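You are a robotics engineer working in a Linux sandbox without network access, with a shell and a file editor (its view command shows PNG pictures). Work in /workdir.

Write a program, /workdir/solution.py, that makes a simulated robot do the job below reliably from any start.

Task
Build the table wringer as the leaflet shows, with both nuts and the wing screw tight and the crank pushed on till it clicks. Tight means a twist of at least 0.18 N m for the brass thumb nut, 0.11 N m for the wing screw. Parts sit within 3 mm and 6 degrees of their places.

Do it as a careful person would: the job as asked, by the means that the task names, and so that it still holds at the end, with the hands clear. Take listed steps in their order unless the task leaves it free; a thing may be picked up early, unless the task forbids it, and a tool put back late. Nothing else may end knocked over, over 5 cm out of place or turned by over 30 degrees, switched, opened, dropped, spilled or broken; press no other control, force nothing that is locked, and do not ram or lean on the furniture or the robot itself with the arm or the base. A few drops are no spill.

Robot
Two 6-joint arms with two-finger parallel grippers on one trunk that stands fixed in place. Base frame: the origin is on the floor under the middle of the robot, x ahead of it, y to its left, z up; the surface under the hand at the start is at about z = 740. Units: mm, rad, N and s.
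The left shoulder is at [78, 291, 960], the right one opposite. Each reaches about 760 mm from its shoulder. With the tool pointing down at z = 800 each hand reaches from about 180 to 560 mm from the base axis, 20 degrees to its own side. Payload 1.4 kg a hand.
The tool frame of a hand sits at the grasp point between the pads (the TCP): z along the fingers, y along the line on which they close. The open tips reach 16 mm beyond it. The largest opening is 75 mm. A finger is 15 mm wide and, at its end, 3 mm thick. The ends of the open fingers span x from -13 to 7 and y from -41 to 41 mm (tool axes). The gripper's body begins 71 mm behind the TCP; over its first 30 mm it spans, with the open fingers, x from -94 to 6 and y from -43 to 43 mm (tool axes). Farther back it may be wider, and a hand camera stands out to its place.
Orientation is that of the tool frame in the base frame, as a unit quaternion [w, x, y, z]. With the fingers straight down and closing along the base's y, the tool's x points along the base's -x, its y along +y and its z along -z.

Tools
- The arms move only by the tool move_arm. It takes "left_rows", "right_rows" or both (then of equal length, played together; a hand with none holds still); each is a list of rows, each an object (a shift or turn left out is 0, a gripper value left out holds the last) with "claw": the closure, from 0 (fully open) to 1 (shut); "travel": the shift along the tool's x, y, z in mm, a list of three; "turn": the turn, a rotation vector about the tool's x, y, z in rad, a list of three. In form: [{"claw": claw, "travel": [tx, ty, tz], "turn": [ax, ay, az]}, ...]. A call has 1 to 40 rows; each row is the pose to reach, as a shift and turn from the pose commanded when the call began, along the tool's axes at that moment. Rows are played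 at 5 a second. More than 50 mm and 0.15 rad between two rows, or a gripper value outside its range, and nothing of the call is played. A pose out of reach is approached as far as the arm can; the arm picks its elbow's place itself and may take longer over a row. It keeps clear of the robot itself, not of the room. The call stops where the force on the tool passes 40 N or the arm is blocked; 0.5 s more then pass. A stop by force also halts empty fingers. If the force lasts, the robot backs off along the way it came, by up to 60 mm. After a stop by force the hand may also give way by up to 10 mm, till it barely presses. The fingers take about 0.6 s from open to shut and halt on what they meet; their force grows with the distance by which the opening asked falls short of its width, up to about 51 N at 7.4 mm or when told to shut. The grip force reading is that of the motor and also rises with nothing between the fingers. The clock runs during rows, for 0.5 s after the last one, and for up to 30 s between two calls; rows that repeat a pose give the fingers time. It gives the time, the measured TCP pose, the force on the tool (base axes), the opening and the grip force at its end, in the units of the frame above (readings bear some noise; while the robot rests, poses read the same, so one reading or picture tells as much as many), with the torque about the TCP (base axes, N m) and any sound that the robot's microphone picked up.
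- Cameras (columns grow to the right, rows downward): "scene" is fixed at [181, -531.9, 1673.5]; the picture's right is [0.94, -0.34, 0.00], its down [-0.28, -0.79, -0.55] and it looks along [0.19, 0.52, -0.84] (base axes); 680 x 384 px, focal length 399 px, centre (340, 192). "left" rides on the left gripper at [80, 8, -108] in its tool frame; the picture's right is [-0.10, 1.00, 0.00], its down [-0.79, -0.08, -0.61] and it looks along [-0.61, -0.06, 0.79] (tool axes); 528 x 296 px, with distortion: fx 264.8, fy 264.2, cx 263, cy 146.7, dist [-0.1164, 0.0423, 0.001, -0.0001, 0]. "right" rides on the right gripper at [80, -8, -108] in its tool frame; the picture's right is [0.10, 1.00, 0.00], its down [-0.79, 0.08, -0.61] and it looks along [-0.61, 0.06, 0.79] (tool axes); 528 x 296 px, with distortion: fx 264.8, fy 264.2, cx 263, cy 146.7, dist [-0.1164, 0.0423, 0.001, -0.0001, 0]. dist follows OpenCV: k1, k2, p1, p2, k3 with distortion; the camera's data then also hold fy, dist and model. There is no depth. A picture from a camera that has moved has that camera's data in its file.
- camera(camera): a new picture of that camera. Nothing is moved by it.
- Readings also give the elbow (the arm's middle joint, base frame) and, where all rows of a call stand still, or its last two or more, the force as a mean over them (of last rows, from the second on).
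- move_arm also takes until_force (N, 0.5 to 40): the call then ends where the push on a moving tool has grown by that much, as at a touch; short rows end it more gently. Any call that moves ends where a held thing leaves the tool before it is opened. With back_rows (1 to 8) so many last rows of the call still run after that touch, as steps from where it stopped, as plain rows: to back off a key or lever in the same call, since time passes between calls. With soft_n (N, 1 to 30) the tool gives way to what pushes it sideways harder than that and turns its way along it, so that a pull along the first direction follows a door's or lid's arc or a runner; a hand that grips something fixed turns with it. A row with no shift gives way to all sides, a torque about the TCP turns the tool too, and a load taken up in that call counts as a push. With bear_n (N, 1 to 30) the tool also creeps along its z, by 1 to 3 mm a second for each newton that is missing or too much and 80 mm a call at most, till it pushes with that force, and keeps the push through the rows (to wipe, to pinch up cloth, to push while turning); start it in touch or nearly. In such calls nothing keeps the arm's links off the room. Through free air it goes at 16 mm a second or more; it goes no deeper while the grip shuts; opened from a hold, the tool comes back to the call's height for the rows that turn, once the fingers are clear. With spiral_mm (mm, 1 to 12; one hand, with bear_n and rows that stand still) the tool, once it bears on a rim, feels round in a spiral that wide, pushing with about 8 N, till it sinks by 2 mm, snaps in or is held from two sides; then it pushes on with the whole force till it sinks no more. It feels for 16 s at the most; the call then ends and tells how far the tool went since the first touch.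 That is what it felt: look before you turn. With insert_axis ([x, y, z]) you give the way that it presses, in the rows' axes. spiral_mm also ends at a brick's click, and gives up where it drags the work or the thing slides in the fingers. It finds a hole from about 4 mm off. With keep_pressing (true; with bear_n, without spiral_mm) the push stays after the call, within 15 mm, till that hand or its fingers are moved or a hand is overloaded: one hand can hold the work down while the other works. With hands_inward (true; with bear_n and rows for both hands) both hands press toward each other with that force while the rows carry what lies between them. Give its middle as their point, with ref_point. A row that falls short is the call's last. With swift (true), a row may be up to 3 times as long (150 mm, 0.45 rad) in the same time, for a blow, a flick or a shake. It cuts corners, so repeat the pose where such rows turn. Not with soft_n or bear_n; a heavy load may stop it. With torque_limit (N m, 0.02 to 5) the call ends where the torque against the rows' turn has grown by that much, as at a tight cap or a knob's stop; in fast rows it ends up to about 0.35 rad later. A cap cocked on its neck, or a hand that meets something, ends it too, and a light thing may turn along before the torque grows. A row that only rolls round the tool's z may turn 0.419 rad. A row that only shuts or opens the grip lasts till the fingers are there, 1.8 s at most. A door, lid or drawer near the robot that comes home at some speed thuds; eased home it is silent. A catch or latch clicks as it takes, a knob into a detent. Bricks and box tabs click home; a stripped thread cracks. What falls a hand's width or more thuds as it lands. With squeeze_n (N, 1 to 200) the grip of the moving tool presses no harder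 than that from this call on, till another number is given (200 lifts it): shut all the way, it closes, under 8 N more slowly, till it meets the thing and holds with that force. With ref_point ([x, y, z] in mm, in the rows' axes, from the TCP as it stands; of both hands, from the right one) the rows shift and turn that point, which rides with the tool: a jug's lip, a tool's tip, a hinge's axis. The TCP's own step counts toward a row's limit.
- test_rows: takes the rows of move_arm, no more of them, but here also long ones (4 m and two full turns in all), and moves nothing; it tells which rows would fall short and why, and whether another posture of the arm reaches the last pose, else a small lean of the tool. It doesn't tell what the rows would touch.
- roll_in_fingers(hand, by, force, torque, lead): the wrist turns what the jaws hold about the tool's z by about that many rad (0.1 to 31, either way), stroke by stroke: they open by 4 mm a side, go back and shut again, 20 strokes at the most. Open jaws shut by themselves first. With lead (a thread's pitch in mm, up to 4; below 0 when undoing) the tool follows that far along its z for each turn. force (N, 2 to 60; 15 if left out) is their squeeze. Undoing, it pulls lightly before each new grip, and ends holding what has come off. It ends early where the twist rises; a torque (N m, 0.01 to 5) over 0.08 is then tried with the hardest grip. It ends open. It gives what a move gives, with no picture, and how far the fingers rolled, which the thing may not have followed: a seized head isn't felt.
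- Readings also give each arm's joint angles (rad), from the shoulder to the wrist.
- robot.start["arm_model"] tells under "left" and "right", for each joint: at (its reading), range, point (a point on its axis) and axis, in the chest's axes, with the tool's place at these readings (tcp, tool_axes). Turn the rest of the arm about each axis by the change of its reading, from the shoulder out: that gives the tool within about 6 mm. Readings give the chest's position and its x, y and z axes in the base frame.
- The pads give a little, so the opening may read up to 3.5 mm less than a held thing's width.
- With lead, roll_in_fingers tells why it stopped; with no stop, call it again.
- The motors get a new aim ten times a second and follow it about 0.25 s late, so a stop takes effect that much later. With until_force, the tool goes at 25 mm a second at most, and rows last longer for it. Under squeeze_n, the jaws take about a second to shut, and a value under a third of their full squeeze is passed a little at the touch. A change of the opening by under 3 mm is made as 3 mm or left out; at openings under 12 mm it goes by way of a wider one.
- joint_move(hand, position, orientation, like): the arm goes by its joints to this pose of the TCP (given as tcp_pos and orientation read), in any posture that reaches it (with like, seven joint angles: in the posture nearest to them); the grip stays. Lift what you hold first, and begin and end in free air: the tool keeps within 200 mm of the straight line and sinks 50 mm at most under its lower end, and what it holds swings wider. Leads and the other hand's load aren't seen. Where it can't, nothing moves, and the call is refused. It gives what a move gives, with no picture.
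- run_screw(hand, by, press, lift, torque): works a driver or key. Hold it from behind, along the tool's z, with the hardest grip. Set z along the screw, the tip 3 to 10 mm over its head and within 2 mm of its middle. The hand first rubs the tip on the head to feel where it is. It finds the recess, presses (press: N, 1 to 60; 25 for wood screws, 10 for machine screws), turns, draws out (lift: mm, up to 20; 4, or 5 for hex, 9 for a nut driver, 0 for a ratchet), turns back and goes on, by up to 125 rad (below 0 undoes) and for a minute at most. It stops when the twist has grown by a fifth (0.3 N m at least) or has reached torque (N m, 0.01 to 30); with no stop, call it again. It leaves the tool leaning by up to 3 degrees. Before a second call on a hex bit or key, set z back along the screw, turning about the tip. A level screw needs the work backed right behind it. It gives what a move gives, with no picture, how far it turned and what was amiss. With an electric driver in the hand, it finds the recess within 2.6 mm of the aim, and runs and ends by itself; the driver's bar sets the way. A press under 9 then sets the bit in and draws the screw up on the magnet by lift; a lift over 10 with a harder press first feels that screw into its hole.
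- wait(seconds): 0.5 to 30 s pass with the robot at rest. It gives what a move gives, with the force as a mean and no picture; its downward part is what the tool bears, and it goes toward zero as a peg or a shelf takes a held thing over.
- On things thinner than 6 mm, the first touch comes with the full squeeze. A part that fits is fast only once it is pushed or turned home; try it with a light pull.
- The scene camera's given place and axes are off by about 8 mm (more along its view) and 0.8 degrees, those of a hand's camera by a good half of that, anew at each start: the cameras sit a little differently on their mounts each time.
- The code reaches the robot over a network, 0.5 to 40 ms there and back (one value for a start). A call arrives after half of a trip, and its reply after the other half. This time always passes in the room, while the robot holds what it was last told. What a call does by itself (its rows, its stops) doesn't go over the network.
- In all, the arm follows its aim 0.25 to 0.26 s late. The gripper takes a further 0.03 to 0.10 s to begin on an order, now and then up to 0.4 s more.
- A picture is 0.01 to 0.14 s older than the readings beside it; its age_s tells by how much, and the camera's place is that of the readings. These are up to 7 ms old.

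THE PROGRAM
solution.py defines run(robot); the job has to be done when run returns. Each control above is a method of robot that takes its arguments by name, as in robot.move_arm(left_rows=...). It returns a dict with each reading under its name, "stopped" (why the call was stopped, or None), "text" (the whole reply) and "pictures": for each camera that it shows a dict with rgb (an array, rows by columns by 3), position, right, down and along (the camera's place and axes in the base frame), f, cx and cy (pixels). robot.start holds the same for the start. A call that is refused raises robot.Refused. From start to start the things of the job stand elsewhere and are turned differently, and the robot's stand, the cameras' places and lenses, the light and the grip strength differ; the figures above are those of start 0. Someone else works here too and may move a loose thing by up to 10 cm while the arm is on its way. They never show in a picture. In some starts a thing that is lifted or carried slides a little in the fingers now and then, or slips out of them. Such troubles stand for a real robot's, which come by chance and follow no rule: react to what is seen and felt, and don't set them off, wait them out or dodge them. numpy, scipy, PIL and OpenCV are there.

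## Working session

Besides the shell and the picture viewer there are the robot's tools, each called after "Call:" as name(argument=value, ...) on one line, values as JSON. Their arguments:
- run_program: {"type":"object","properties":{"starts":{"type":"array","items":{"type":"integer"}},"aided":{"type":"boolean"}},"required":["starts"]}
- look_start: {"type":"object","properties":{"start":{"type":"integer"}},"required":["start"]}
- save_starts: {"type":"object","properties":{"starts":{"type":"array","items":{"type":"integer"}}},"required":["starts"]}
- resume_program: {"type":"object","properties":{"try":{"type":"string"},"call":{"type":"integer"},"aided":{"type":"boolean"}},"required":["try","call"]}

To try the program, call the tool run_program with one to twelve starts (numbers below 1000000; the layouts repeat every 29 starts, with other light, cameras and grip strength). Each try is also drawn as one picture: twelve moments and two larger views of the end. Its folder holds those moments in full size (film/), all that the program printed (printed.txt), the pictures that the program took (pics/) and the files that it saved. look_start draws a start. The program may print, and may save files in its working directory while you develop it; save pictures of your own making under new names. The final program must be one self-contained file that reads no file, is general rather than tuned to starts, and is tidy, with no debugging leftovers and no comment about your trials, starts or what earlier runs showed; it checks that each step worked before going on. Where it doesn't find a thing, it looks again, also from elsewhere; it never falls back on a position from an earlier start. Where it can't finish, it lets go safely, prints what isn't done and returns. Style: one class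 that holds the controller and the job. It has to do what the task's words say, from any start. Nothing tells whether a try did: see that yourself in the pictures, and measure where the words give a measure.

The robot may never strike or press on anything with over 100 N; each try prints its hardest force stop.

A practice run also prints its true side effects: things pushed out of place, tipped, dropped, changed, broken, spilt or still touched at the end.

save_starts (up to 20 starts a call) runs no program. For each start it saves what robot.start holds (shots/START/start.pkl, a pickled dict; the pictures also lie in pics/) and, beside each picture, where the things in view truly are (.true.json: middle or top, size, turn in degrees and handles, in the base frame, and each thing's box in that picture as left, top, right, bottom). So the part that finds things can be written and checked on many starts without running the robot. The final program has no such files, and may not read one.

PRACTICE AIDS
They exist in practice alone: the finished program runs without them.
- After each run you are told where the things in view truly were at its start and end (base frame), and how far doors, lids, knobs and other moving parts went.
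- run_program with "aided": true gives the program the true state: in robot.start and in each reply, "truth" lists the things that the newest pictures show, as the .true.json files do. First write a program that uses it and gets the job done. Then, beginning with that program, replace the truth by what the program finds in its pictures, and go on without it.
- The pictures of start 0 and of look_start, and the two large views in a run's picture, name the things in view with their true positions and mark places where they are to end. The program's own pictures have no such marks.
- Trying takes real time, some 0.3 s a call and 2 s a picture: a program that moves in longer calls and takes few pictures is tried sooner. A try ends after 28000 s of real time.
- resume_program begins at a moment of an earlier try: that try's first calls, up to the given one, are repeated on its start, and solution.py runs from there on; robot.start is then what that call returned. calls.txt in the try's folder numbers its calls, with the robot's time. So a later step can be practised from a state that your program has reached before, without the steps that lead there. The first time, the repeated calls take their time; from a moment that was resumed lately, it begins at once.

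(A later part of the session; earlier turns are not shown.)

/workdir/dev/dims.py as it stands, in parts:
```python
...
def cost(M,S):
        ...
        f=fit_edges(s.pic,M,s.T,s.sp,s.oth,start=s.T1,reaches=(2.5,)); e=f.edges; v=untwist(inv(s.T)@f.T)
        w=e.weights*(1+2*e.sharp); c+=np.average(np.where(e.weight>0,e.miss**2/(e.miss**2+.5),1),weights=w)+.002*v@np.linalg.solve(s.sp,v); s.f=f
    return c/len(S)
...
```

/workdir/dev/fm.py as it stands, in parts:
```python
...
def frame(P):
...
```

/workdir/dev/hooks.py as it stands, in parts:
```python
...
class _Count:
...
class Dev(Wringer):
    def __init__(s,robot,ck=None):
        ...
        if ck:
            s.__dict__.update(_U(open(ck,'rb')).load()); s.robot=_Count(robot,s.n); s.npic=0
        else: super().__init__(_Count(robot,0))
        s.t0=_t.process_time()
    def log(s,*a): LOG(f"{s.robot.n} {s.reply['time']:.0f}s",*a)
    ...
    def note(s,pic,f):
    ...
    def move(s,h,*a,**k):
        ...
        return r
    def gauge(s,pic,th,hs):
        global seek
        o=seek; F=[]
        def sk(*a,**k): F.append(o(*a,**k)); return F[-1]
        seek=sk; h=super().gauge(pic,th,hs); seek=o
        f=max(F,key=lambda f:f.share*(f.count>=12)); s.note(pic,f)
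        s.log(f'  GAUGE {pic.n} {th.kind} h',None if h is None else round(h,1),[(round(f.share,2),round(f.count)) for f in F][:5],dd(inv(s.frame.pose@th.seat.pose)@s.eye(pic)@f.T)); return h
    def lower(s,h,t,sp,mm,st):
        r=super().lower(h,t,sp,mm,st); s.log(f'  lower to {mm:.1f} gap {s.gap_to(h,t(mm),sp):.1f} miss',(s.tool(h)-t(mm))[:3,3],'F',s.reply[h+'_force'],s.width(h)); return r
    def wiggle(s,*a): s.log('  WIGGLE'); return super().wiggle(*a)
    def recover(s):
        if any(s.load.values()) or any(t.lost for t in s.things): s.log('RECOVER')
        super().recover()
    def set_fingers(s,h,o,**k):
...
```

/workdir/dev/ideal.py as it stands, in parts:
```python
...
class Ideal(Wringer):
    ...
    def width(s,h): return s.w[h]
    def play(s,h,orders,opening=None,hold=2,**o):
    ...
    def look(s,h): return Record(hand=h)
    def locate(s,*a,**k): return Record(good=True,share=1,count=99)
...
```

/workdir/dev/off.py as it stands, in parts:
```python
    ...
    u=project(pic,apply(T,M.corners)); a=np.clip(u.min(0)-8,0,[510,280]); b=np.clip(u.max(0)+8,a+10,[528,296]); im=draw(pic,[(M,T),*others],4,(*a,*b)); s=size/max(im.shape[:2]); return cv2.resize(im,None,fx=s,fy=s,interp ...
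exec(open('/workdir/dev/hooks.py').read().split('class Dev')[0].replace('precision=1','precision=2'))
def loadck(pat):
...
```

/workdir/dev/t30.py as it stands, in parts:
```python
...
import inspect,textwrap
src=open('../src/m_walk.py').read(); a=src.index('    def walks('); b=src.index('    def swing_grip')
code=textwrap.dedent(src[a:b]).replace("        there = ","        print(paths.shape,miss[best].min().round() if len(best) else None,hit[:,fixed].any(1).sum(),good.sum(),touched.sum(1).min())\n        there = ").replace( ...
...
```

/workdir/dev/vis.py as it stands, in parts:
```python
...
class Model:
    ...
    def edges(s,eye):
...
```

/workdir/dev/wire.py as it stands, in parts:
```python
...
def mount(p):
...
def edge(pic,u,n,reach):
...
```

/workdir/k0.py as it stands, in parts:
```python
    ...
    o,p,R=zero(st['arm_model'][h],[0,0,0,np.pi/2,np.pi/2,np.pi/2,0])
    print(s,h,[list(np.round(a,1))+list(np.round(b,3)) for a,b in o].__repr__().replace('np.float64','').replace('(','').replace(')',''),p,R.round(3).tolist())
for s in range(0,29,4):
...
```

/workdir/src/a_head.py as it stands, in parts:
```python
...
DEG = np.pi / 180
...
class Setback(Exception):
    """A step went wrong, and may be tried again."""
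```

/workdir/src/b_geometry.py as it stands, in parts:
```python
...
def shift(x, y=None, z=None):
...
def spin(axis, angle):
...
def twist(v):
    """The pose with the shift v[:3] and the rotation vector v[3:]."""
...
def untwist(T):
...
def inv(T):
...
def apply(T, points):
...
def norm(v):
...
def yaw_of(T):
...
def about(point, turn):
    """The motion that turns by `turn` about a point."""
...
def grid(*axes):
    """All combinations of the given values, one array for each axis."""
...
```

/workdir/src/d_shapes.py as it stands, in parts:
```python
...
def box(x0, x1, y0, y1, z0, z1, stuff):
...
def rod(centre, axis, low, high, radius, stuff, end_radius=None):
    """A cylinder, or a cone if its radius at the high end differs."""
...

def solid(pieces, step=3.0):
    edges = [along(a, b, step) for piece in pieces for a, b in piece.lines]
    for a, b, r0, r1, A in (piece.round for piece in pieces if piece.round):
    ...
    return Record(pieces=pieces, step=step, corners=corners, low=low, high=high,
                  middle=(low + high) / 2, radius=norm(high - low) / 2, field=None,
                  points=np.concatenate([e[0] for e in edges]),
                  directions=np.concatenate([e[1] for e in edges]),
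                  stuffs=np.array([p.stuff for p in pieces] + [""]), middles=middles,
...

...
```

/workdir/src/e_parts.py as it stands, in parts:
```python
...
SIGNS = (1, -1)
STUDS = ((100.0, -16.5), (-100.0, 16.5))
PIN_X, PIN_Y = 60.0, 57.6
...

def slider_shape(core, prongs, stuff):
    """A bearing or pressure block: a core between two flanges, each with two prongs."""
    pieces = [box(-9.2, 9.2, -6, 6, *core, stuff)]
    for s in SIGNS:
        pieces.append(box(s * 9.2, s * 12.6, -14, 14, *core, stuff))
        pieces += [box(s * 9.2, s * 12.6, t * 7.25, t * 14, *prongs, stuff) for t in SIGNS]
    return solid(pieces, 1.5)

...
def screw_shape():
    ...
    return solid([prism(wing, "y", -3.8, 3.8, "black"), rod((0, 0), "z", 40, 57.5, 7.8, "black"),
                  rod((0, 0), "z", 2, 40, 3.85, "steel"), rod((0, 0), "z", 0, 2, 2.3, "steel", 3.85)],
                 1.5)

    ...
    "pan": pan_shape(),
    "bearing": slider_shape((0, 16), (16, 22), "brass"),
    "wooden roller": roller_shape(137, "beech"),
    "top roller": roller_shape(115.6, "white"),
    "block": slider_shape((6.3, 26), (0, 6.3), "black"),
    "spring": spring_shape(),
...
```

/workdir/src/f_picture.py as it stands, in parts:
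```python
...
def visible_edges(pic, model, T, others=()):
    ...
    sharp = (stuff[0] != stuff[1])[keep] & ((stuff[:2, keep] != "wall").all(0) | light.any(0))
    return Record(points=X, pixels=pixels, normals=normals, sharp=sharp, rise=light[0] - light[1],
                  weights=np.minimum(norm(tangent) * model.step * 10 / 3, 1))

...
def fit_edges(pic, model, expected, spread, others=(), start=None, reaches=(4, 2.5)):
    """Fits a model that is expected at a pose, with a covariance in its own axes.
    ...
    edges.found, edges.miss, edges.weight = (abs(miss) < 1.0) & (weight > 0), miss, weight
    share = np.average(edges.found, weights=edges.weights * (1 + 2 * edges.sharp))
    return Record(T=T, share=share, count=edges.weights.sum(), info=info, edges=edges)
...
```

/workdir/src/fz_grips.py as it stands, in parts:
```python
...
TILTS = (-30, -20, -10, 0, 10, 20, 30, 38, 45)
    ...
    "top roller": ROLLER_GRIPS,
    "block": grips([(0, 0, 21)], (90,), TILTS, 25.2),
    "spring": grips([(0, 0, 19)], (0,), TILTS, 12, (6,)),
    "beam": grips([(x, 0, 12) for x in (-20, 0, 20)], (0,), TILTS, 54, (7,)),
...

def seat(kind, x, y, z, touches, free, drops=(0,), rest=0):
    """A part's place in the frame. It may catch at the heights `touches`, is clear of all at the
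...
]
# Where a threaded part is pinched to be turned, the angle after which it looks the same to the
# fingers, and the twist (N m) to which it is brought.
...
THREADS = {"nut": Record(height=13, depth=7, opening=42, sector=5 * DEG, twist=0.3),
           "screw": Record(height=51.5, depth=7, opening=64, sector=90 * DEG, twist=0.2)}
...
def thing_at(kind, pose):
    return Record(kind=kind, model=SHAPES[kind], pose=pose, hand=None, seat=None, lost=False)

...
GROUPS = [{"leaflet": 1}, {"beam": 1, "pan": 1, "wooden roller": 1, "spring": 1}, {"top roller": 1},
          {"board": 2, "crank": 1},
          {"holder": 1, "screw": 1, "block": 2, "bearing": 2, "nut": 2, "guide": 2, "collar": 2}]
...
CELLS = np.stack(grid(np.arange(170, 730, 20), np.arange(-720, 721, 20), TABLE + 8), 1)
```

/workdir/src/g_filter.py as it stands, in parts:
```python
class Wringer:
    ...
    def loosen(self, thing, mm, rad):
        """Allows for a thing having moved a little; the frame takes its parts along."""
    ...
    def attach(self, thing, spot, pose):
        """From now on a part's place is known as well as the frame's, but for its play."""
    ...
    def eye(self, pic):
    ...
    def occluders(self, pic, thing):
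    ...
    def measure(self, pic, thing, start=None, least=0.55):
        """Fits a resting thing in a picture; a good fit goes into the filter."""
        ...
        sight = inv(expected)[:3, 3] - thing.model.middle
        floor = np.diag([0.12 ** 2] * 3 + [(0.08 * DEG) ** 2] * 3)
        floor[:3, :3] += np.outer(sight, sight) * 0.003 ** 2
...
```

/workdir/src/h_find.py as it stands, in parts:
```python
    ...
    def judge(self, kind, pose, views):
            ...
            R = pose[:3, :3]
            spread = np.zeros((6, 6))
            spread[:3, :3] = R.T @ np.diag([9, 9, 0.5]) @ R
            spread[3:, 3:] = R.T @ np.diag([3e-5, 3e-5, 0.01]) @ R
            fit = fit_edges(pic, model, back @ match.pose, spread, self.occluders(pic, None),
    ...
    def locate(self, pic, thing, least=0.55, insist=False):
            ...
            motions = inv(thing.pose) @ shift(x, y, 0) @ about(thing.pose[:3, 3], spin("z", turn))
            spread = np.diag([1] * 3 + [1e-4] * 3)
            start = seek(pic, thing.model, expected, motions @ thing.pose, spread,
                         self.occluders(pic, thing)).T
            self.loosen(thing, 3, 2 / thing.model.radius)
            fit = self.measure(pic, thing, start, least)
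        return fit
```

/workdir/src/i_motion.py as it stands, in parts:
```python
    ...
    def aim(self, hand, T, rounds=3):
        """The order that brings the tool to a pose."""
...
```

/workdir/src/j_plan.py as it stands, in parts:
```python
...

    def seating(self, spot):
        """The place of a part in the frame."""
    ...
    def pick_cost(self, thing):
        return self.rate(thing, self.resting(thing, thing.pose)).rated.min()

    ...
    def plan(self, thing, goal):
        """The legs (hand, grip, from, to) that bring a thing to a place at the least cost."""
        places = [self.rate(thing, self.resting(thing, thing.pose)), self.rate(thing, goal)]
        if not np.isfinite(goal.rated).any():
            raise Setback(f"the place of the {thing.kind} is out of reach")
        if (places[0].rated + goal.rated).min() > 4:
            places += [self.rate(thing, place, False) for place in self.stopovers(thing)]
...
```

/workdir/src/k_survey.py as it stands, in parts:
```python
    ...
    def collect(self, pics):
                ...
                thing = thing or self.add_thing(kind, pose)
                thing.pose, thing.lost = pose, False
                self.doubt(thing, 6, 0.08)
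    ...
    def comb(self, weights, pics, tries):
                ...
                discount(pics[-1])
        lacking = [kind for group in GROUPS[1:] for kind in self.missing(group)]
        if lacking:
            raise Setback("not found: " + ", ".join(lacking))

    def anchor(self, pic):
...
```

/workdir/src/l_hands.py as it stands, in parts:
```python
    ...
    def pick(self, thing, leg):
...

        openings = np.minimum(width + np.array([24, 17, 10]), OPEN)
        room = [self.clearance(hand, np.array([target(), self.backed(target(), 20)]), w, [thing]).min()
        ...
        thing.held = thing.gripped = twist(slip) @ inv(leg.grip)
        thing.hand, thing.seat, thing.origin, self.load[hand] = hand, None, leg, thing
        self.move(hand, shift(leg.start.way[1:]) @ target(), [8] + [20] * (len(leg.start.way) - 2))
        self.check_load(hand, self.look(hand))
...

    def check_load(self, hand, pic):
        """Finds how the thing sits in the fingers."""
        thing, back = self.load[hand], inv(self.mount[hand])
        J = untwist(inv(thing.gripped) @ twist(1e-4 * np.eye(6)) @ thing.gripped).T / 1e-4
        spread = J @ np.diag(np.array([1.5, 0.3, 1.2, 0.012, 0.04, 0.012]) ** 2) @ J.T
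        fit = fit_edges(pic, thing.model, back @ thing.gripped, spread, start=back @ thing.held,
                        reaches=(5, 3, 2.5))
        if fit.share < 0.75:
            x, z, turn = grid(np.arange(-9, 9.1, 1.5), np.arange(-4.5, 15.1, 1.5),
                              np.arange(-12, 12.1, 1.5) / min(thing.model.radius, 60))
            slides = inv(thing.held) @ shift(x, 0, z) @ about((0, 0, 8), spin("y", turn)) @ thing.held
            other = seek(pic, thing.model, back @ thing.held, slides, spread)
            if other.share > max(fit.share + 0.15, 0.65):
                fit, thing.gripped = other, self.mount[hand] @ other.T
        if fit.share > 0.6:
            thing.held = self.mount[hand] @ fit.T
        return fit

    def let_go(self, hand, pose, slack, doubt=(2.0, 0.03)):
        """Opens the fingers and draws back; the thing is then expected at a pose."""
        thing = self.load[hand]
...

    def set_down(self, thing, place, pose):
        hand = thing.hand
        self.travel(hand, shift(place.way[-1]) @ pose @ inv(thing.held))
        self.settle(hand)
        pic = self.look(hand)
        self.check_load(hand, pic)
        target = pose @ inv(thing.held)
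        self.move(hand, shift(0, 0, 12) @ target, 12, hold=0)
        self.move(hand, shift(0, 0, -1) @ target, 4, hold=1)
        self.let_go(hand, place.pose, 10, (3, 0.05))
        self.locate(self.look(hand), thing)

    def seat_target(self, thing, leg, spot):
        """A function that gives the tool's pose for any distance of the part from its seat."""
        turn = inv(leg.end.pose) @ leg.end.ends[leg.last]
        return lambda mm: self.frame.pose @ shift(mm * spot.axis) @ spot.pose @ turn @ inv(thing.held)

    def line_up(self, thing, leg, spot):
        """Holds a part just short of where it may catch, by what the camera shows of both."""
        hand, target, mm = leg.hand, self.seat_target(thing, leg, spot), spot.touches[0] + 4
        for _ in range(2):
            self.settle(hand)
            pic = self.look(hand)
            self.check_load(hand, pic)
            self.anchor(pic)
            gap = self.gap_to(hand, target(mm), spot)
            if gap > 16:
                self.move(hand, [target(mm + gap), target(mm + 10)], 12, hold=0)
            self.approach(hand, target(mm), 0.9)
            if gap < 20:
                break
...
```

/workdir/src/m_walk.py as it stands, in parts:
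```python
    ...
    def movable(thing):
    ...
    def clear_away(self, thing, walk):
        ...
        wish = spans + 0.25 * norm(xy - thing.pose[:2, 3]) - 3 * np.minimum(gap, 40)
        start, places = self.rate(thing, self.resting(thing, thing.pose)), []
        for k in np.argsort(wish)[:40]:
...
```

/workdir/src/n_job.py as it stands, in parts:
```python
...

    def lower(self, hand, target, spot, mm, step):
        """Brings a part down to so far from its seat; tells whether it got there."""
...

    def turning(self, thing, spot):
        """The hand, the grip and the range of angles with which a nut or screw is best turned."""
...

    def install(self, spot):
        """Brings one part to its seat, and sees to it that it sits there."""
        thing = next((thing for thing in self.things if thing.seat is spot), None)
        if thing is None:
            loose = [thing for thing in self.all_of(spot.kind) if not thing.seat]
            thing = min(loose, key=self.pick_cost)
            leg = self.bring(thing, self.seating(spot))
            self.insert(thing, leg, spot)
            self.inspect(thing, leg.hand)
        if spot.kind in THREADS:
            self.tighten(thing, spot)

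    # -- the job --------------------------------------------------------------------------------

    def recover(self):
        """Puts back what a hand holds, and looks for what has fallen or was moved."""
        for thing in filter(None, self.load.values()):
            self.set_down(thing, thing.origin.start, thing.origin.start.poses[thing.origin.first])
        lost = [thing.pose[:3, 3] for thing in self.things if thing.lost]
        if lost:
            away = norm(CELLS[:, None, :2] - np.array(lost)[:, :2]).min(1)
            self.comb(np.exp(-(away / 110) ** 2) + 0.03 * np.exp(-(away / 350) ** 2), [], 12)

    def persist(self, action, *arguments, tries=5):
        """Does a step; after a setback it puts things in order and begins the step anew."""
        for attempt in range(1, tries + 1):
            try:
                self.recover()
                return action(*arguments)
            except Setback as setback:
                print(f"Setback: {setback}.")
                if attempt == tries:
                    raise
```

View /workdir/tmp/a.png

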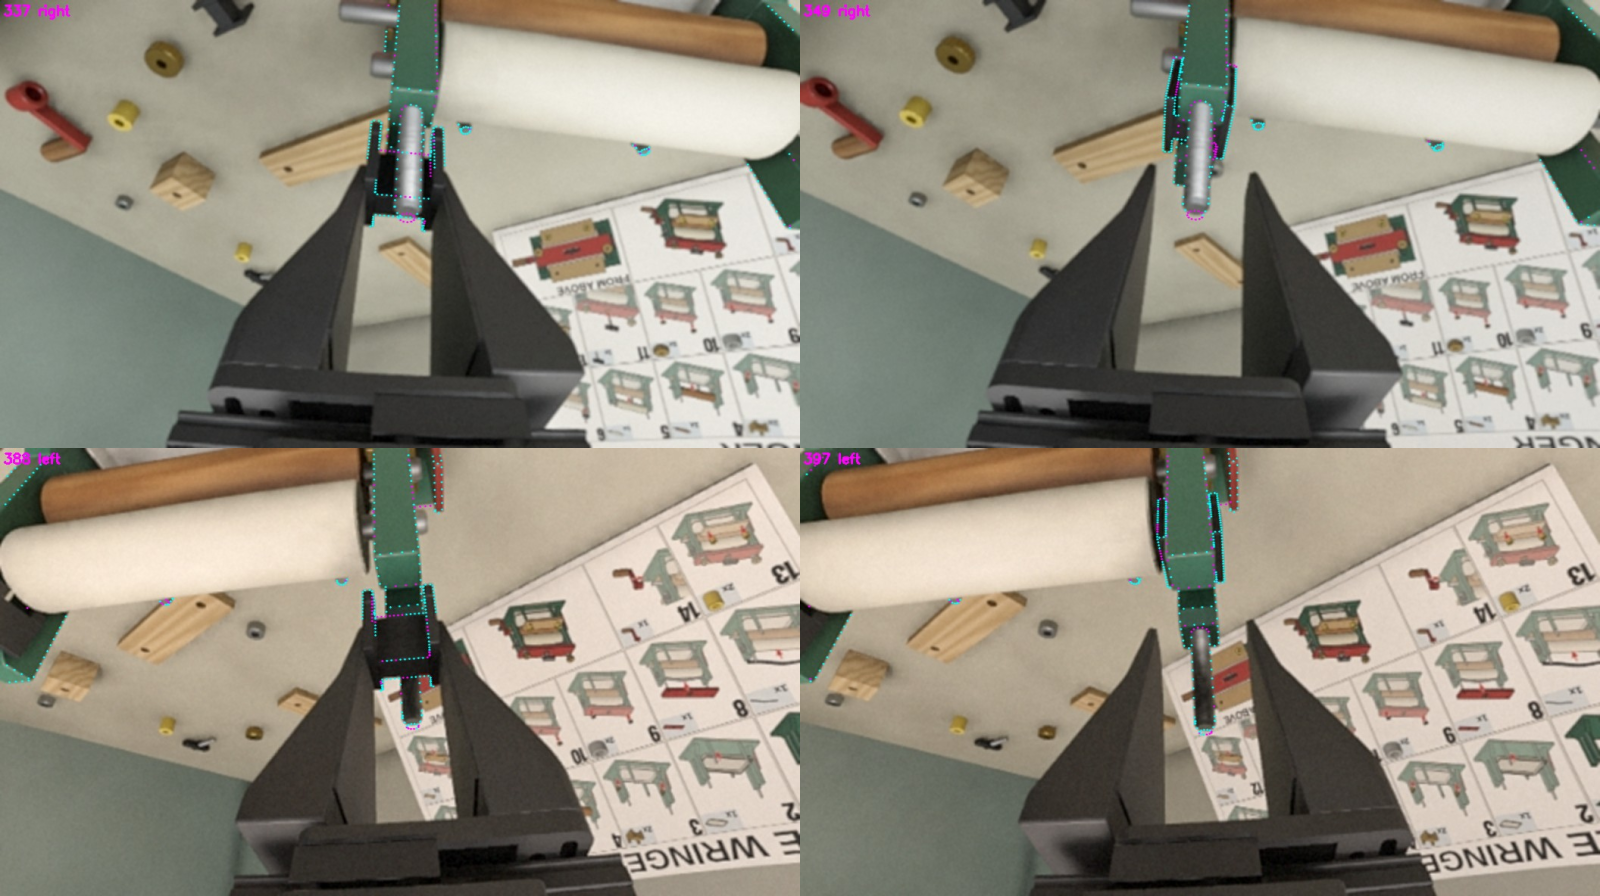

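```bash
cd /workdir; grep -h "GAUGE.*\(roller\|pan\|bearing\|spring\)" runs/025_start*/log.txt | sed 's/np.float64//g' | cut -c1-140; awk '/INSTALL top roller/{f=1} /INSTALL block/{if(f)exit} f' runs/025_start59/log.txt | sed 's/np.float64//g' | cut -c1-135
```

```text
250 457s   GAUGE 250 pan h 2.7 [((0.96), 384)] [0.9 0.  2.7] [ 0.1 -0.4  0.3]
275 489s   GAUGE 275 bearing h 0.0 [((0.86), 25)] [-1.2 -0.1  0. ] [  0.6  -0.2 179.8]
301 528s   GAUGE 301 bearing h -4.1 [((0.77), 40)] [ 0.4 -1.2 -4.1] [ -0.1   0.7 178.6]
330 578s   GAUGE 330 wooden roller h 1.0 [((0.98), 66)] [-0.7 -0.2  1. ] [-31.   -0.3   0. ]
359 621s   GAUGE 359 top roller h 0.7 [((1.0), 21)] [-1.4 -0.7  0.7] [-24.   -0.1   0.1]
451 752s   GAUGE 451 spring h 3.6 [((0.96), 101)] [-0.   1.   3.6] [0.1 0.1 0.2]
126 245s   GAUGE 126 pan h 0.4 [((0.95), 333)] [-1.3 -1.2  0.4] [   1.2    0.4 -179.5]
150 291s   GAUGE 150 bearing h -3.1 [((0.95), 26)] [-0.4  1.4 -3.1] [ 0.4 -0.4  0.2]
194 360s   GAUGE 194 bearing h None [((1.0), 6), ((0.56), 23), ((0.45), 52), ((0.28), 62), ((0.28), 62)] [-0.2  2.  74.7] [-0.3 -0.3  0.9]
197 373s   GAUGE 197 bearing h -0.6 [((0.74), 79), ((0.5), 86), ((0.38), 70), ((0.27), 62), ((0.16), 59)] [-1.5 -1.3 -0.6] [-0.5  0.3  0.4]
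238 444s   GAUGE 238 wooden roller h 2.0 [((1.0), 45)] [-1.2  0.4  2. ] [31.  -0.1 -0.2]
264 488s   GAUGE 264 top roller h 1.2 [((0.98), 42)] [0.5 1.  1.2] [17.  -0.2 -0.2]
162 314s   GAUGE 162 pan h 0.9 [((0.87), 338)] [1.5 2.4 0.9] [-0.5  0.7 -0.1]
186 351s   GAUGE 186 bearing h 3.9 [((0.83), 44)] [-0.2  0.1  3.9] [ 0.1  0.2 -0.5]
217 404s   GAUGE 217 bearing h 1.0 [((0.87), 22)] [ 1.3 -0.1  1. ] [ 0.  -0.4  0.3]
249 458s   GAUGE 249 wooden roller h -0.4 [((1.0), 30)] [-1.7 -0.1 -0.4] [31.   0.2  0. ]
274 496s   GAUGE 274 top roller h -0.7 [((0.97), 72)] [-1.1  0.9 -0.7] [31.   0.   0.1]
437 762s   GAUGE 437 spring h 0.6 [((0.96), 111)] [-1.5 -0.8  0.6] [  0.    0.  179.5]
226 403s   GAUGE 226 pan h 0.8 [((0.96), 421)] [-0.6  0.6  0.8] [-0.2 -0.  -0. ]
249 434s   GAUGE 249 bearing h None [((1.0), 5), ((0.65), 20), ((0.35), 45), ((0.35), 46), ((0.31), 61)] [ 2.  -1.9 89.1] [ -1.   -0.2 178.9
253 448s   GAUGE 253 bearing h -0.2 [((0.86), 72)] [ 0.2 -0.3 -0.2] [ -1.9   0.4 179.6]
304 534s   GAUGE 304 bearing h 1.9 [((0.94), 42)] [-0.2  0.1  1.9] [   0.1    0.5 -179.2]
333 584s   GAUGE 333 wooden roller h 0.4 [((1.0), 45)] [ 0.1 -0.6  0.4] [-31.    0.1  -0. ]
362 628s   GAUGE 362 top roller h -0.4 [((1.0), 15)] [-0.1 -0.4 -0.4] [-24.    0.2  -0.1]
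437 736s   GAUGE 437 spring h -1.7 [((0.87), 81)] [-1.4  1.7 -1.7] [-0.  -0.1 -0. ]
238 444s INSTALL top roller [  0.   0. 122.]
238 444s PLAN top roller left cost 2.3 tilt 10 lean 0 at [ 0.9  0.  -4.9] [520.7 294.4 770. ] -> [351.5 -19.  862. ] cpu 1.0
242 457s   meas 242 top roller share 0.96 n 68 sur 1  [ 0.1  0.7 -1.2] [ 0.1 -0.1  0.1]
246 462s   appr calls 3 miss [ 1.9 -4.  -0.3] F [5.5, -0.3, -0.7]
249 465s   load 249 top roller share 0.89 n 36 w 43.5 [ 0.1 -0.   0.2] [ 0.  -0.4 -0.1]
252 475s   load 252 top roller share 0.92 n 36 w 43.5 [ 0.2 -0.   0.5] [ 0.  -0.8  0.1]
252 475s   meas 252 frame share 0.96 n 128 sur 1  [0.4 0.7 0.5] [ 0.1 -0.   0.1]
256 480s   appr calls 3 miss [-0.6  0.4  0.3] F [1.7, -0.5, -1.3]
257 480s   load 257 top roller share 0.81 n 36 w 43.5 [ 0.2 -0.   0.5] [ 0.  -0.6  0.1]
257 480s   meas 257 frame share 0.94 n 154 sur 1  [-0.7 -0.2  0.2] [-0.1  0.   0.1]
258 481s   appr calls 1 miss [-0.1 -0.1  0.6] F [-1.9, 0.4, -3.4]
259 483s   lower to 48.0 gap 1.5 miss [0.9 0.1 1.5] F [-0.3, 0.3, -1.3] 43.5
261 486s   lower to -1.5 gap 2.5 miss [ 1.4 -2.   2.5] F [-0.8, 0.6, 1.0] 43.5
264 488s   meas 264 frame share 0.92 n 242 sur 5  [-0.8  0.3  1.9] [0.1 0.  0. ]
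264 488s   GAUGE 264 top roller h 1.2 [((0.98), 42)] [0.5 1.  1.2] [17.  -0.2 -0.2]
264 488s CK toproller cpu 115
```

```bash
cd /workdir; cp -r src tmp/src_025; python3 - <<'E'
import re
def sub(f,a,b,c=1):
    s=open(f).read(); assert a in s,(f,a); open(f,'w').write(s.replace(a,b) if c==0 else s.replace(a,b,c))
# shapes
sub('src/e_parts.py','''def slider_shape(core, prongs, stuff):
    """A bearing or pressure block: a core between two flanges, each with two prongs."""
    pieces = [box(-9.2, 9.2, -6, 6, *core, stuff)]
    for s in SIGNS:
        pieces.append(box(s * 9.2, s * 12.6, -14, 14, *core, stuff))
        pieces += [box(s * 9.2, s * 12.6, t * 7.25, t * 14, *prongs, stuff) for t in SIGNS]
''','''def slider_shape(x, y, core, prongs, stuff):
    """A bearing or pressure block: a core between two flanges, each with two prongs."""
    pieces = [box(-8.95, 8.95, -5.55, 5.55, *core, stuff)]
    for s in SIGNS:
        pieces.append(box(s * 8.95, s * x, -y, y, *core, stuff))
        pieces += [box(s * 8.95, s * x, t * 7.25, t * y, *prongs, stuff) for t in SIGNS]
''')
sub('src/e_parts.py','slider_shape((0, 16), (16, 22), "brass")','slider_shape(12.6, 14, (0, 15.8), (15.8, 21.3), "brass")')
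sub('src/e_parts.py','slider_shape((6.3, 26), (0, 6.3), "black")','slider_shape(12.4, 13.6, (7.3, 25.9), (0, 7.3), "black")')
sub('src/e_parts.py','''rod((0, 0), "z", 0, 2, 2.3, "steel", 3.85)],
                 1.5)''','''rod((0, 0), "z", 0, 2, 2.3, "steel", 3.85)],
                 1.5, rocking=5 * DEG)''')
sub('src/d_shapes.py','''def solid(pieces, step=3.0):
''','''def solid(pieces, step=3.0, rocking=0.0):
    """A model with edge points `step` apart; where it lies, it may rock about its own z."""
''')
sub('src/d_shapes.py','''field=None,
''','''field=None,
                  slack=np.diag([0] * 5 + [rocking ** 2]),
''')
sub('src/g_filter.py','floor = np.diag([0.12 ** 2] * 3 + [(0.08 * DEG) ** 2] * 3)','floor = np.diag([0.12 ** 2] * 3 + [(0.08 * DEG) ** 2] * 3) + thing.model.slack')
sub('src/h_find.py','spread = np.zeros((6, 6))\n            spread[:3, :3] = R.T @ np.diag([9, 9, 0.5]) @ R\n            spread[3:, 3:] = R.T','spread = model.slack.copy()\n            spread[:3, :3] += R.T @ np.diag([9, 9, 0.5]) @ R\n            spread[3:, 3:] += R.T')
sub('src/h_find.py','''            spread = np.diag([1] * 3 + [1e-4] * 3)
''','''            spread = np.diag([1] * 3 + [1e-4] * 3) + thing.model.slack
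''')
sub('src/h_find.py','''            self.loosen(thing, 3, 2 / thing.model.radius)
            fit = self.measure(pic, thing, start, least)''','''            self.loosen(thing, 3, 2 / thing.model.radius)
            fit = self.measure(pic, thing, start, least - 0.13)''')
sub('src/f_picture.py','''    return Record(points=X, pixels=pixels, normals=normals, sharp=sharp, rise=light[0] - light[1],
''','''    plain = 1 + 2 * sharp - 0.7 * (stuff[:2, keep] == "black").all(0)
    return Record(points=X, pixels=pixels, normals=normals, plain=plain, rise=light[0] - light[1],
''')
sub('src/f_picture.py','edges.weights * (1 + 2 * edges.sharp)','edges.weights * edges.plain')
sub('dev/dims.py','(1+2*e.sharp)','e.plain')
sub('src/fz_grips.py','(90,), TILTS, 25.2),\n    "spring"','(90,), TILTS, 24.8),\n    "spring"')
E
grep -n "sharp" src/*.py | head; sed -n '/^def script/,$p' dev/ideal.py | head -5; wc -l dev/ideal.py; cat dev/ideal.py; cat dev/allideal.sh
```

```text
src/f_picture.py:93:    sharp = (stuff[0] != stuff[1])[keep] & ((stuff[:2, keep] != "wall").all(0) | light.any(0))
src/f_picture.py:94:    plain = 1 + 2 * sharp - 0.7 * (stuff[:2, keep] == "black").all(0)
59 dev/ideal.py
"""the job's planning on an ideal robot"""
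from off import *
class Ideal(Wringer):
    T=0;N=0;V=True
    def say(s,*a):
        if s.V: print(f'{s.T:.0f}s cpu{time.process_time():.0f}',*a,flush=True)
    def reading(s,h): return s.order[h]
    def width(s,h): return s.w[h]
    def play(s,h,orders,opening=None,hold=2,**o):
        orders=list(orders); v=untwist(inv(np.array([s.order[h]]+orders[:-1]))@np.array(orders))
        if not o.get('swift'): assert norm(v[:,:3]).max()<50 and norm(v[:,3:]).max()<.15,v
        m=inverse(h,np.array(orders))[1].min()
        if m<0: s.say('OUT OF REACH',m,sys._getframe(2).f_code.co_name)
        s.order[h]=orders[-1]; s.T+=.2*(len(orders)+hold)+.5; s.N+=1
        if opening is not None: s.opening[h]=opening; s.w[h]=max(opening,s.expect_w); s.T+=.5
        return True
    def look(s,h): return Record(hand=h)
    def locate(s,*a,**k): return Record(good=True,share=1,count=99)
    def check_load(s,*a,**k): return Record(good=True,share=1,count=99)
    def pick(s,th,leg):
        s.expect_w=GRIPS[th.kind].width; s.picks+=1; return super().pick(th,leg)
    def swing(s,e,a,h,g,w):
        s.expect_w=w; s.say('swing',e,round(a/DEG),h,w); s.swings+=1; super().swing(e,a,h,g,w); s.say('  frame',s.frame.pose[:2,3].round(),round(yaw_of(s.frame.pose)/DEG))
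    def plan(s,th,goal):
        try: L=super().plan(th,goal)
        except Setback:
            a=s.rate(th,s.resting(th,th.pose)); b=s.rate(th,s.resting(th,th.pose),False)
            near=sorted((round(float(norm((o.pose-th.pose)[:2,3]))),o.kind) for o in s.things if o is not th)[:2]
            print('  FAIL',th.kind,'at',th.pose[:3,3].round(),round(yaw_of(th.pose)/DEG),'start',a.rated.min(1),'reach only',b.rated.min(1),'goal',goal.rated.min(1),near,'frame',s.frame.pose[:2,3].round(),round(yaw_of(s.frame.pose)/DEG)); raise
        g=GRIPS[th.kind]; o=''
        for l in L:
            k=norm((g.poses-l.grip).reshape(-1,16)).argmin(); o+=f' [{l.hand} {l.cost:.1f} t{g.tilts[k]} l{g.leans[k]} -> {l.end.poses[l.last][:3,3].round()}]'
        s.say('plan',th.kind,th.pose[:2,3].round(),o); return L
    def walks(s,b):
        t=time.time(); W=super().walks(b); s.say('walks',len(W),f'{time.time()-t:.1f}s',*[(round(w.cost,1),[(int(e),round(a/DEG)) for e,a in w.swings],[t.kind for t in w.in_way],w.pose[:2,3].round(),round(yaw_of(w.pose)/DEG)) for w in W[:1]]); return W
def ideal(pat):
    s=loadck(pat); s.__class__=Ideal; s.w=dict(s.opening); s.expect_w=0; s.picks=s.swings=0; s.reply={'stopped':None}; return s
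def gauge(s,pic,th,h): return h[0]
Ideal.gauge=gauge
def collect(s,pics):
    for t in s.things: t.lost=False
Ideal.collect=collect
def tug(s,th):
    s.expect_w=20; p=th.pose; s.picks+=1
    try: Wringer.tug(s,th)
    except Setback: print('  FAIL tug',th.kind,p[:2,3].round(),round(yaw_of(p)/DEG),'frame',s.frame.pose[:2,3].round(),round(yaw_of(s.frame.pose)/DEG)); raise
    print('  tug',th.kind,p[:2,3].round(),th.pose[:2,3].round(),flush=True)
Ideal.tug=tug
def tighten(s,th,sp):
    w=s.turning(th,sp); s.say('  turning',w and (w.hand,round(w.arc/DEG),round(w.merit))); th.pose=s.frame.pose@sp.pose
Ideal.tighten=tighten
def whole(pat,V=True):
    s=ideal(pat); s.V=V; s.place_frame(); s.say('placed',s.picks,s.swings); p=s.picks
    for sp in [sp for st in STEPS for sp in st]: s.install(sp)
    s.V=True; s.say(pat,'done picks',p,s.picks,'swings',s.swings,'calls',s.N,s.frame.pose[:2,3].round(),round(yaw_of(s.frame.pose)/DEG))
if __name__=='__main__':
    for p in sys.argv[2:]:
        try: whole(p,int(sys.argv[1]))
        except Setback as e: print(p,'SETBACK',e,flush=True)
#!/bin/bash
cd /workdir/dev; export OMP_NUM_THREADS=1
printf '%s\n' "$@" | xargs -P2 -I{} sh -c 'python3 ideal.py 0 {} 2>&1 | cut -c1-230 | tail -8 > ../tmp/ideal_$(echo {} | tr / _).txt'
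for p in "$@"; do cat ../tmp/ideal_$(echo $p | tr / _).txt; done
```

```bash
cd /workdir; python3 - <<'E'
def sub(f,a,b,c=1):
    s=open(f).read(); assert a in s,(f,a); open(f,'w').write(s.replace(a,b,c))
def cut(f,a,b,new):
    s=open(f).read(); i=s.index(a); j=s.index(b,i) if b else len(s); open(f,'w').write(s[:i]+new+s[j:])
# seats
cut('src/fz_grips.py','def seat(kind','# Where a threaded part','''def seat(kind, x, y, z, touches, free, drops=(0,), rest=0, bias=0, axis=(0, 0, 1)):
    """A part's place in the frame. It may catch at the heights `touches`, is clear of all at the
    height `free`, and may be let go `drops` above its place and `bias` along x from it; a thread
    holds it up by `rest`."""
    level = np.dot((x, y, z), axis)
    return Record(kind=kind, pose=shift(x, y, z) @ spin("x", -90 * DEG * axis[0]), drops=drops,
                  touches=np.subtract(touches, level), free=free - level, rest=rest,
                  bias=np.array([bias, 0, 0]), axis=np.array(axis, float))


STEPS = [
    [seat("pan", 0, 0, 12, (173, 116, 86, 35), 190, (0, 8, 16, 25))],
    [seat("bearing", 100 * s, 0, 56, (173,), 226, (20, 30, 40, 50, 60, 70), bias=s) for s in SIGNS],
    [seat("wooden roller", 0, 0, 78, (179, 99), 232, (0, 8))],
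    [seat("top roller", 0, 0, 122, (179,), 232)],
    [seat("block", 100 * s, 0, 122, (173, 165), 226, (12, 18, 26), bias=s) for s in SIGNS],
    [seat("spring", 0, 0, 142, (173, 148), 222)],
    [seat("beam", 0, 0, 173, (217.5,), 232)],
    [seat("collar", *stud, 189, (217.5,), 232) for stud in STUDS],
    [seat("nut", *stud, 201, (217.5,), 232, rest=9) for stud in STUDS],
    [seat("screw", 0, 0, 162, (193.1,), 208, rest=12)],
    [seat("board", 0, PIN_Y, 86, (97,), 112), seat("board", 0, -PIN_Y, 86, (116,), 131)],
    [seat("guide", PIN_X * s, -PIN_Y, 98, (116,), 131) for s in SIGNS],
    [seat("crank", 120, 0, 78, (137,), 157, axis=(1, 0, 0))],
]
# Shifts across the way in, for further tries at a part that catches.
ASIDES = ((0, 0), (0, 0), (2.5, 0), (-2.5, 0), (0, 2.5), (0, -2.5))
''')
sub('src/fz_grips.py','pose=pose, hand=None, seat=None, lost=False)','pose=pose, hand=None, seat=None, sits=False,\n                  lost=False)')
sub('src/k_survey.py','thing.pose, thing.lost = pose, False','thing.pose, thing.lost, thing.seat = pose, False, None')
# plan
sub('src/j_plan.py','''    def seating(self, spot):''','''    def source(self, thing):
        """The place where a thing is now, on the table or in the frame."""
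        place = self.resting(thing, thing.pose)
        if thing.seat:
            rise = np.linspace(0, thing.seat.free - self.height(thing), 6)
            place.way, place.slack = np.outer(rise, self.frame.pose[:3, :3] @ thing.seat.axis), 6
        return place

    def seating(self, spot):''')
sub('src/j_plan.py','return self.rate(thing, self.resting(thing, thing.pose)).rated.min()','return self.rate(thing, self.source(thing)).rated.min()')
sub('src/j_plan.py','places = [self.rate(thing, self.resting(thing, thing.pose)), self.rate(thing, goal)]','places = [self.rate(thing, self.source(thing)), self.rate(thing, goal)]')
sub('src/j_plan.py','if (places[0].rated + goal.rated).min() > 4:','if (places[0].rated + goal.rated).min() > 4 and self.movable(thing):')
sub('src/m_walk.py','self.rate(thing, self.resting(thing, thing.pose)), []','self.rate(thing, self.source(thing)), []')
# hands
sub('src/l_hands.py','np.array([24, 17, 10])','np.array([24, 17, 10, 7])')
sub('src/l_hands.py','''        thing.hand, thing.seat, thing.origin, self.load[hand] = hand, None, leg, thing
''','''        if not thing.seat:
            thing.home = self.resting(thing, thing.pose)
        thing.hand, thing.seat, thing.grip, self.load[hand] = hand, None, leg.grip, thing
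''')
cut('src/l_hands.py','    def check_load','    def let_go','''    def check_load(self, hand, pic):
        """Finds how the thing sits in the fingers; tells whether it could be made out."""
        thing, back, others = self.load[hand], inv(self.mount[hand]), self.occluders(pic, self.load[hand])
        J = untwist(inv(thing.gripped) @ twist(1e-4 * np.eye(6)) @ thing.gripped).T / 1e-4
        spread = J @ np.diag(np.array([1.5, 0.3, 1.2, 0.012, 0.04, 0.012]) ** 2) @ J.T + thing.model.slack
        fit = fit_edges(pic, thing.model, back @ thing.gripped, spread, others, back @ thing.held,
                        (5, 3, 2.5))
        for scale in (1, 2):
            if fit.share < 0.85 - 0.1 * scale:
                x, z, turn = grid(np.arange(-9, 9.1, 1.5), np.arange(-4.5, 15.1, 1.5),
                                  np.arange(-15, 15.1, 1.5) * scale / np.clip(thing.model.radius, 40, 60))
                slides = inv(thing.held) @ shift(x, 0, z) @ about((0, 0, 8), spin("y", turn)) @ thing.held
                other = seek(pic, thing.model, back @ thing.held, slides, spread, others)
                if other.share > max(fit.share + 0.15, 0.65):
                    fit, thing.gripped = other, self.mount[hand] @ other.T
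        if fit.share > 0.6:
            thing.held = self.mount[hand] @ fit.T
        return fit

''')
cut('src/l_hands.py','    def set_down',None,'''    def set_down(self, thing, place, pose):
        """Lays a thing down level; one that has turned too far in the fingers, on its lowest edge."""
        hand = thing.hand
        self.travel(hand, shift(place.way[-1]) @ pose @ thing.grip)
        self.settle(hand)
        self.check_load(hand, self.look(hand))
        target = pose @ inv(thing.held)
        if not self.feasible(hand, np.array([target, self.backed(target, 35)]), 0.01):
            target = pose @ thing.grip
            low = [apply(T, thing.model.corners)[:, 2].min() for T in (pose, target @ thing.held)]
            target = shift(0, 0, max(low[0] - low[1], 0)) @ target
        self.move(hand, shift(0, 0, 12) @ target, 12, hold=0)
        self.move(hand, shift(0, 0, -1) @ target, 4, hold=1)
        self.let_go(hand, place.pose, 10, (3, 0.05))
        self.locate(self.look(hand), thing)

    def feasible(self, hand, tools, margin=0.04):
        """Whether a hand, as it is, can take all of some poses."""
        return (self.reach(hand, tools).min() > margin
                and self.clearance(hand, tools, self.width(hand), alone=True).min() > 0)

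    def put_back(self, thing):
        """Sets a thing down where it was taken from, or else on any place that the grip allows."""
        for place in [thing.home] + (self.stopovers(thing) if self.movable(thing) else []):
            for pose in place.poses:
                if self.feasible(thing.hand, shift(place.way) @ pose @ thing.grip):
                    return self.set_down(thing, place, pose)
        raise Setback(f"there is no place to put down the {thing.kind}")

''')
cut('src/n_job.py','    def lower(','    def turning','''    def seat_tool(self, leg, mm):
        """The tool's pose that holds a leg's part at a distance from its seat."""
        return (self.frame.pose @ shift(mm * leg.spot.axis + leg.aside) @ leg.spot.pose @ leg.turn
                @ inv(leg.thing.held))

    def offset(self, leg):
        """The way from the seat to the held part, in the frame's axes."""
        return (inv(self.frame.pose) @ self.tool(leg.hand) @ leg.thing.held - leg.spot.pose)[:3, 3]

    def level(self, leg):
        return self.offset(leg) @ leg.spot.axis

    def advance(self, leg, way, steer=False, step=4, **options):
        """Shifts a part along the frame's axes; the order keeps its lead on the lagging arm.

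        Steering also makes up for what the part is off the line into its seat."""
        hand, tool, held = leg.hand, self.tool(leg.hand), leg.thing.held
        here, there = self.aim(hand, np.array([tool, shift(self.frame.pose[:3, :3] @ way) @ tool]))
        order = there @ inv(here) @ self.order[hand]
        if steer:
            part, goal = tool @ held, self.seat_tool(leg, self.level(leg)) @ held
            turn = spin("z", 0.6 * yaw_of(goal @ inv(part)) * (leg.thing.model.radius > 70))
            order = shift(0.8 * (goal - part)[:3, 3]) @ about(part[:3, 3], turn) @ order
        return self.play(hand, self.line(self.order[hand], [order], step), hold=1, **options)

    def creep(self, leg, axis, mm, steer_above=np.inf):
        """Leads a part down an axis in small steps, to a level; tells whether it got there."""
        levels = [self.offset(leg) @ axis]
        while levels[-1] > mm + 1:
            self.advance(leg, -min(2.5, levels[-1] - mm + 0.5) * axis, levels[-1] > steer_above)
            levels.append(self.offset(leg) @ axis)
            push = self.reply[leg.hand + "_force"] @ self.frame.pose[:3, :3] @ axis
            if levels[-1] > mm + 1 and (push > 16 or (len(levels) > 2 and levels[-3] - levels[-1] < 1.5)):
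                return False
        return True

    def wiggle(self, leg, mm, radii=(4, 6.5, 9)):
        """Moves a part that has caught round in circles; tells whether it then got down to a level."""
        hand, axis = leg.hand, leg.spot.axis
        turns = np.arange(13) * 30 * DEG
        circle = np.c_[np.cos(turns), np.sin(turns)] @ np.eye(3)[axis == 0] @ self.frame.pose[:3, :3].T
        for radius in radii:
            level = self.level(leg)
            start = shift(self.frame.pose[:3, :3] @ axis) @ self.order[hand]
            self.play(hand, self.line(self.order[hand], [*shift(radius * circle) @ start, start], 5), hold=1)
            if self.level(leg) < level - 2 and self.creep(leg, axis, mm):
                return True
        return self.level(leg) < mm + 1

    def centre(self, leg):
        """Finds the middle of a roller's play between the cheeks by feel; its ends are out of sight."""
        along, ends = np.array([1.0, 0, 0]), []
        self.advance(leg, np.array([0, 0, -10]))
        for side, mm in ((1, 7), (-1, 19)):
            self.advance(leg, side * mm * along)
            self.creep(leg, -side * along, -18)
            ends.append(self.offset(leg)[0])
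        tool, thing = self.tool(leg.hand), leg.thing
        if ends[0] - ends[1] < 22:
            thing.held = thing.gripped = (inv(tool) @ shift(-np.mean(ends) * self.frame.pose[:3, 0])
                                          @ tool @ thing.held)
        self.advance(leg, 12 * along)

    def line_up(self, leg):
        """Looks at the part and the frame together."""
        pic = self.look(leg.hand)
        self.anchor(pic)
        self.check_load(leg.hand, pic)
        slid = untwist(leg.thing.held @ leg.thing.grip)
        if norm(slid[:3]) + 40 * norm(slid[3:]) > 6 and not self.feasible(
                leg.hand, np.array([self.seat_tool(leg, mm) for mm in (self.level(leg), leg.drop)]), 0.02):
            raise Setback(f"the {leg.thing.kind} has slid in the fingers")

    def lead_in(self, leg):
        """Leads a part past each point at which it may catch; tells whether it got to its seat."""
        spot, end, seen = leg.spot, leg.drop or leg.spot.rest - 1, np.inf
        touches = [touch for touch in spot.touches if touch > end]
        for touch in touches + [end]:
            if touch == end:
                leg.aside = spot.bias
            way = self.level(leg) - touch - (5 if touch == end else 9)
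            if way > 2 and not self.advance(leg, -way * spot.axis, True, 6, until_force=20):
                return False
            if touch < seen - 40 and touch > end:
                seen = touch
                self.line_up(leg)
            mm, steer_above = max(touch - 5, end), touch + 1 if touch > end else -np.inf
            if not self.creep(leg, spot.axis, mm, steer_above):
                home = not leg.drop and self.level(leg) < spot.rest + 3
                if not self.wiggle(leg, max(mm, end + 4), (5,) if home else (4, 6.5, 9)):
                    return False
                if home:
                    break
            if "roller" in spot.kind and touch == touches[0]:
                self.centre(leg)
        return True

    def insert(self, thing, leg, spot):
        """Brings a part into its seat, trying a little aside where it catches, and lets go of it."""
        leg.thing, leg.spot, leg.aside = thing, spot, np.zeros(3)
        leg.turn = inv(leg.end.pose) @ leg.end.ends[leg.last]
        leg.drop = norm((leg.end.poses - leg.end.ends)[leg.last][:3, 3])
        self.travel(leg.hand, self.seat_tool(leg, spot.free))
        self.settle(leg.hand)
        try:
            if spot.free > spot.touches[0] + 25:
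                self.line_up(leg)
            for aside in ASIDES:
                leg.aside = (2.5 if "roller" in spot.kind else 1) * np.dot(aside, np.eye(3)[spot.axis == 0])
                if self.lead_in(leg):
                    pose = self.seat_tool(leg, spot.rest) @ thing.held
                    self.let_go(leg.hand, pose, leg.end.slack)
                    return self.attach(thing, spot, pose)
                self.move(leg.hand, self.seat_tool(leg, spot.touches[0] + 14), 6, hold=1)
            raise Setback(f"the {thing.kind} does not go in")
        except Setback:
            if thing.hand:
                self.advance(leg, (spot.free - self.level(leg)) * spot.axis, step=8)
            raise

    def gauge(self, pic, thing, heights):
        """The way from a part's seat to the part, trying some heights; None if it does not show."""
        self.anchor(pic)
        back, others = inv(self.eye(pic)), self.occluders(pic, thing)
        axis = self.frame.pose[:3, :3] @ thing.seat.axis
        turns = np.arange(-45, 45, 5) * DEG if thing.kind == "screw" else 0
        x, y, z, turn = grid((-1.5, 0, 1.5), (-1.5, 0, 1.5), np.arange(-4, 4.1), turns)
        spread, best = np.diag([1.0] * 3 + [(1 / thing.model.radius) ** 2] * 3) + thing.model.slack, (0.6, None)
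        for k, height in enumerate(heights):
            T = back @ shift((height - self.height(thing)) * axis) @ thing.pose
            fit = seek(pic, thing.model, T, shift(x, y, z) @ spin("z", turn), spread, others)
            if fit.count >= 12:
                best = max(best, (fit.share - 0.1 * (k > 0), fit), key=lambda b: b[0])
            if best[0] > 0.75:
                break
        if best[1] is None:
            return None
        pose = inv(back) @ best[1].T
        offset = (inv(self.frame.pose) @ pose - thing.seat.pose)[:3, 3]
        thing.pose = (shift((offset @ thing.seat.axis - self.height(thing)) * axis) @ thing.pose
                      @ spin("z", yaw_of(inv(thing.pose) @ pose) * (thing.kind == "screw")))
        return offset

    def inspect(self, thing, hand):
        """Tells whether a part sits in its place; a doubt is settled by views from elsewhere."""
        spot, verdicts = thing.seat, []
        heights = np.r_[spot.rest, np.arange(spot.rest + 8, spot.touches[0] + 4, 8)]
        points = apply(thing.pose, thing.model.points)
        for view in range(4):
            if view:
                hand, tool = self.viewpoint(points, np.ones(len(points)))
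                self.travel(hand, tool, 5)
            offset = self.gauge(self.look(hand), thing, heights)
            if offset is not None:
                verdicts.append(offset @ spot.axis < spot.rest + 6 and (
                    thing.kind != "pan" or norm(offset[:2]) < 2.4))
                if verdicts[-1] or len(verdicts) > 1:
                    return verdicts[-1]
        if verdicts:
            return False
        thing.lost = True
        self.search(4)
        thing.lost = False
        return bool(thing.seat)

''')
cut('src/n_job.py','    def install(',None,'''    def install(self, spot):
        """Brings one part to its seat, and sees to it that it sits there."""
        thing = next((thing for thing in self.things if thing.seat is spot), None)
        if thing is None or not (thing.sits or np.isinf(self.pick_cost(thing))):
            thing = thing or min((t for t in self.all_of(spot.kind) if not t.seat), key=self.pick_cost)
            leg = self.bring(thing, self.seating(spot))
            self.insert(thing, leg, spot)
            thing.sits = self.inspect(thing, leg.hand)
            if not thing.sits:
                raise Setback(f"the {thing.kind} does not sit in its place")
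        if spot.kind in THREADS:
            self.tighten(thing, spot)

    # -- the job --------------------------------------------------------------------------------

    def search(self, tries):
        """Looks for the things that have fallen or were moved, beginning where they were last."""
        lost = [thing.pose[:3, 3] for thing in self.things if thing.lost]
        if lost:
            away = norm(CELLS[:, None, :2] - np.array(lost)[:, :2]).min(1)
            self.comb(np.exp(-(away / 110) ** 2) + 0.03 * np.exp(-(away / 350) ** 2), [], tries)

    def recover(self):
        """Puts back what a hand holds, and finds what is lost."""
        for thing in filter(None, self.load.values()):
            self.put_back(thing)
        self.search(12)
        lacking = [kind for group in GROUPS[1:] for kind in self.missing(group)]
        if lacking:
            raise Setback("not found: " + ", ".join(lacking))

    def persist(self, action, *arguments, tries=5):
        """Does a step; after a setback it puts things in order and begins the step anew."""
        for attempt in range(1, tries + 1):
            try:
                self.recover()
                return action(*arguments)
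            except Setback as setback:
                print(f"Setback: {setback}.")
                if attempt == tries:
                    raise
''')
sub('src/k_survey.py','''        lacking = [kind for group in GROUPS[1:] for kind in self.missing(group)]
        if lacking:
            raise Setback("not found: " + ", ".join(lacking))
''','')
# hooks
cut('dev/hooks.py','    def gauge(','    def recover(','''    def gauge(s,pic,th,hs):
        global seek
        o=seek; F=[]
        def sk(*a,**k): F.append(o(*a,**k)); return F[-1]
        seek=sk; h=super().gauge(pic,th,hs); seek=o
        f=max(F,key=lambda f:f.share*(f.count>=12)); s.note(pic,f)
        s.log(f'  GAUGE {pic.n} {th.kind}',h,' '.join(f'{f.share:.2f}/{f.count:.0f}' for f in F[:5]),untwist(inv(s.frame.pose@th.seat.pose)@s.eye(pic)@f.T)[3:]/DEG); return h
    def advance(s,leg,*a,**k):
        r=super().advance(leg,*a,**k); s.trace=getattr(s,'trace',[])+[s.offset(leg)]; return r
    def creep(s,leg,ax,mm,*a,**k):
        s.trace=[s.offset(leg)]; r=super().creep(leg,ax,mm,*a,**k); s.log(f'  creep to {mm:.1f}',r,' '.join('%.1f,%.1f,%.1f'%tuple(o) for o in s.trace[:1]+s.trace[1:][-5:]),'F',s.reply[leg.hand+'_force']); return r
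    def wiggle(s,leg,*a): r=super().wiggle(leg,*a); s.log('  WIGGLE',r,s.offset(leg)); return r
''')
sub('dev/hooks.py','''s.robot=_Count(robot,s.n); s.npic=0
''','''s.robot=_Count(robot,s.n); s.npic=0
            for t in s.things: t.__dict__.setdefault('sits',bool(t.seat))
''')
E
grep -n "gap_to\|seat_target\|\.origin" src/*.py dev/hooks.py dev/ideal.py; python3 - <<'E'
import sys; sys.path.insert(0,'/workdir/dev')
from off import *
print(STEPS[-1][0].pose, STEPS[-1][0].touches, STEPS[-1][0].free)
E
```

```text
[[  1.   0.   0. 120.]
 [  0.   0.   1.   0.]
 [  0.  -1.   0.  78.]
 [  0.   0.   0.   1.]] [17] 37
```

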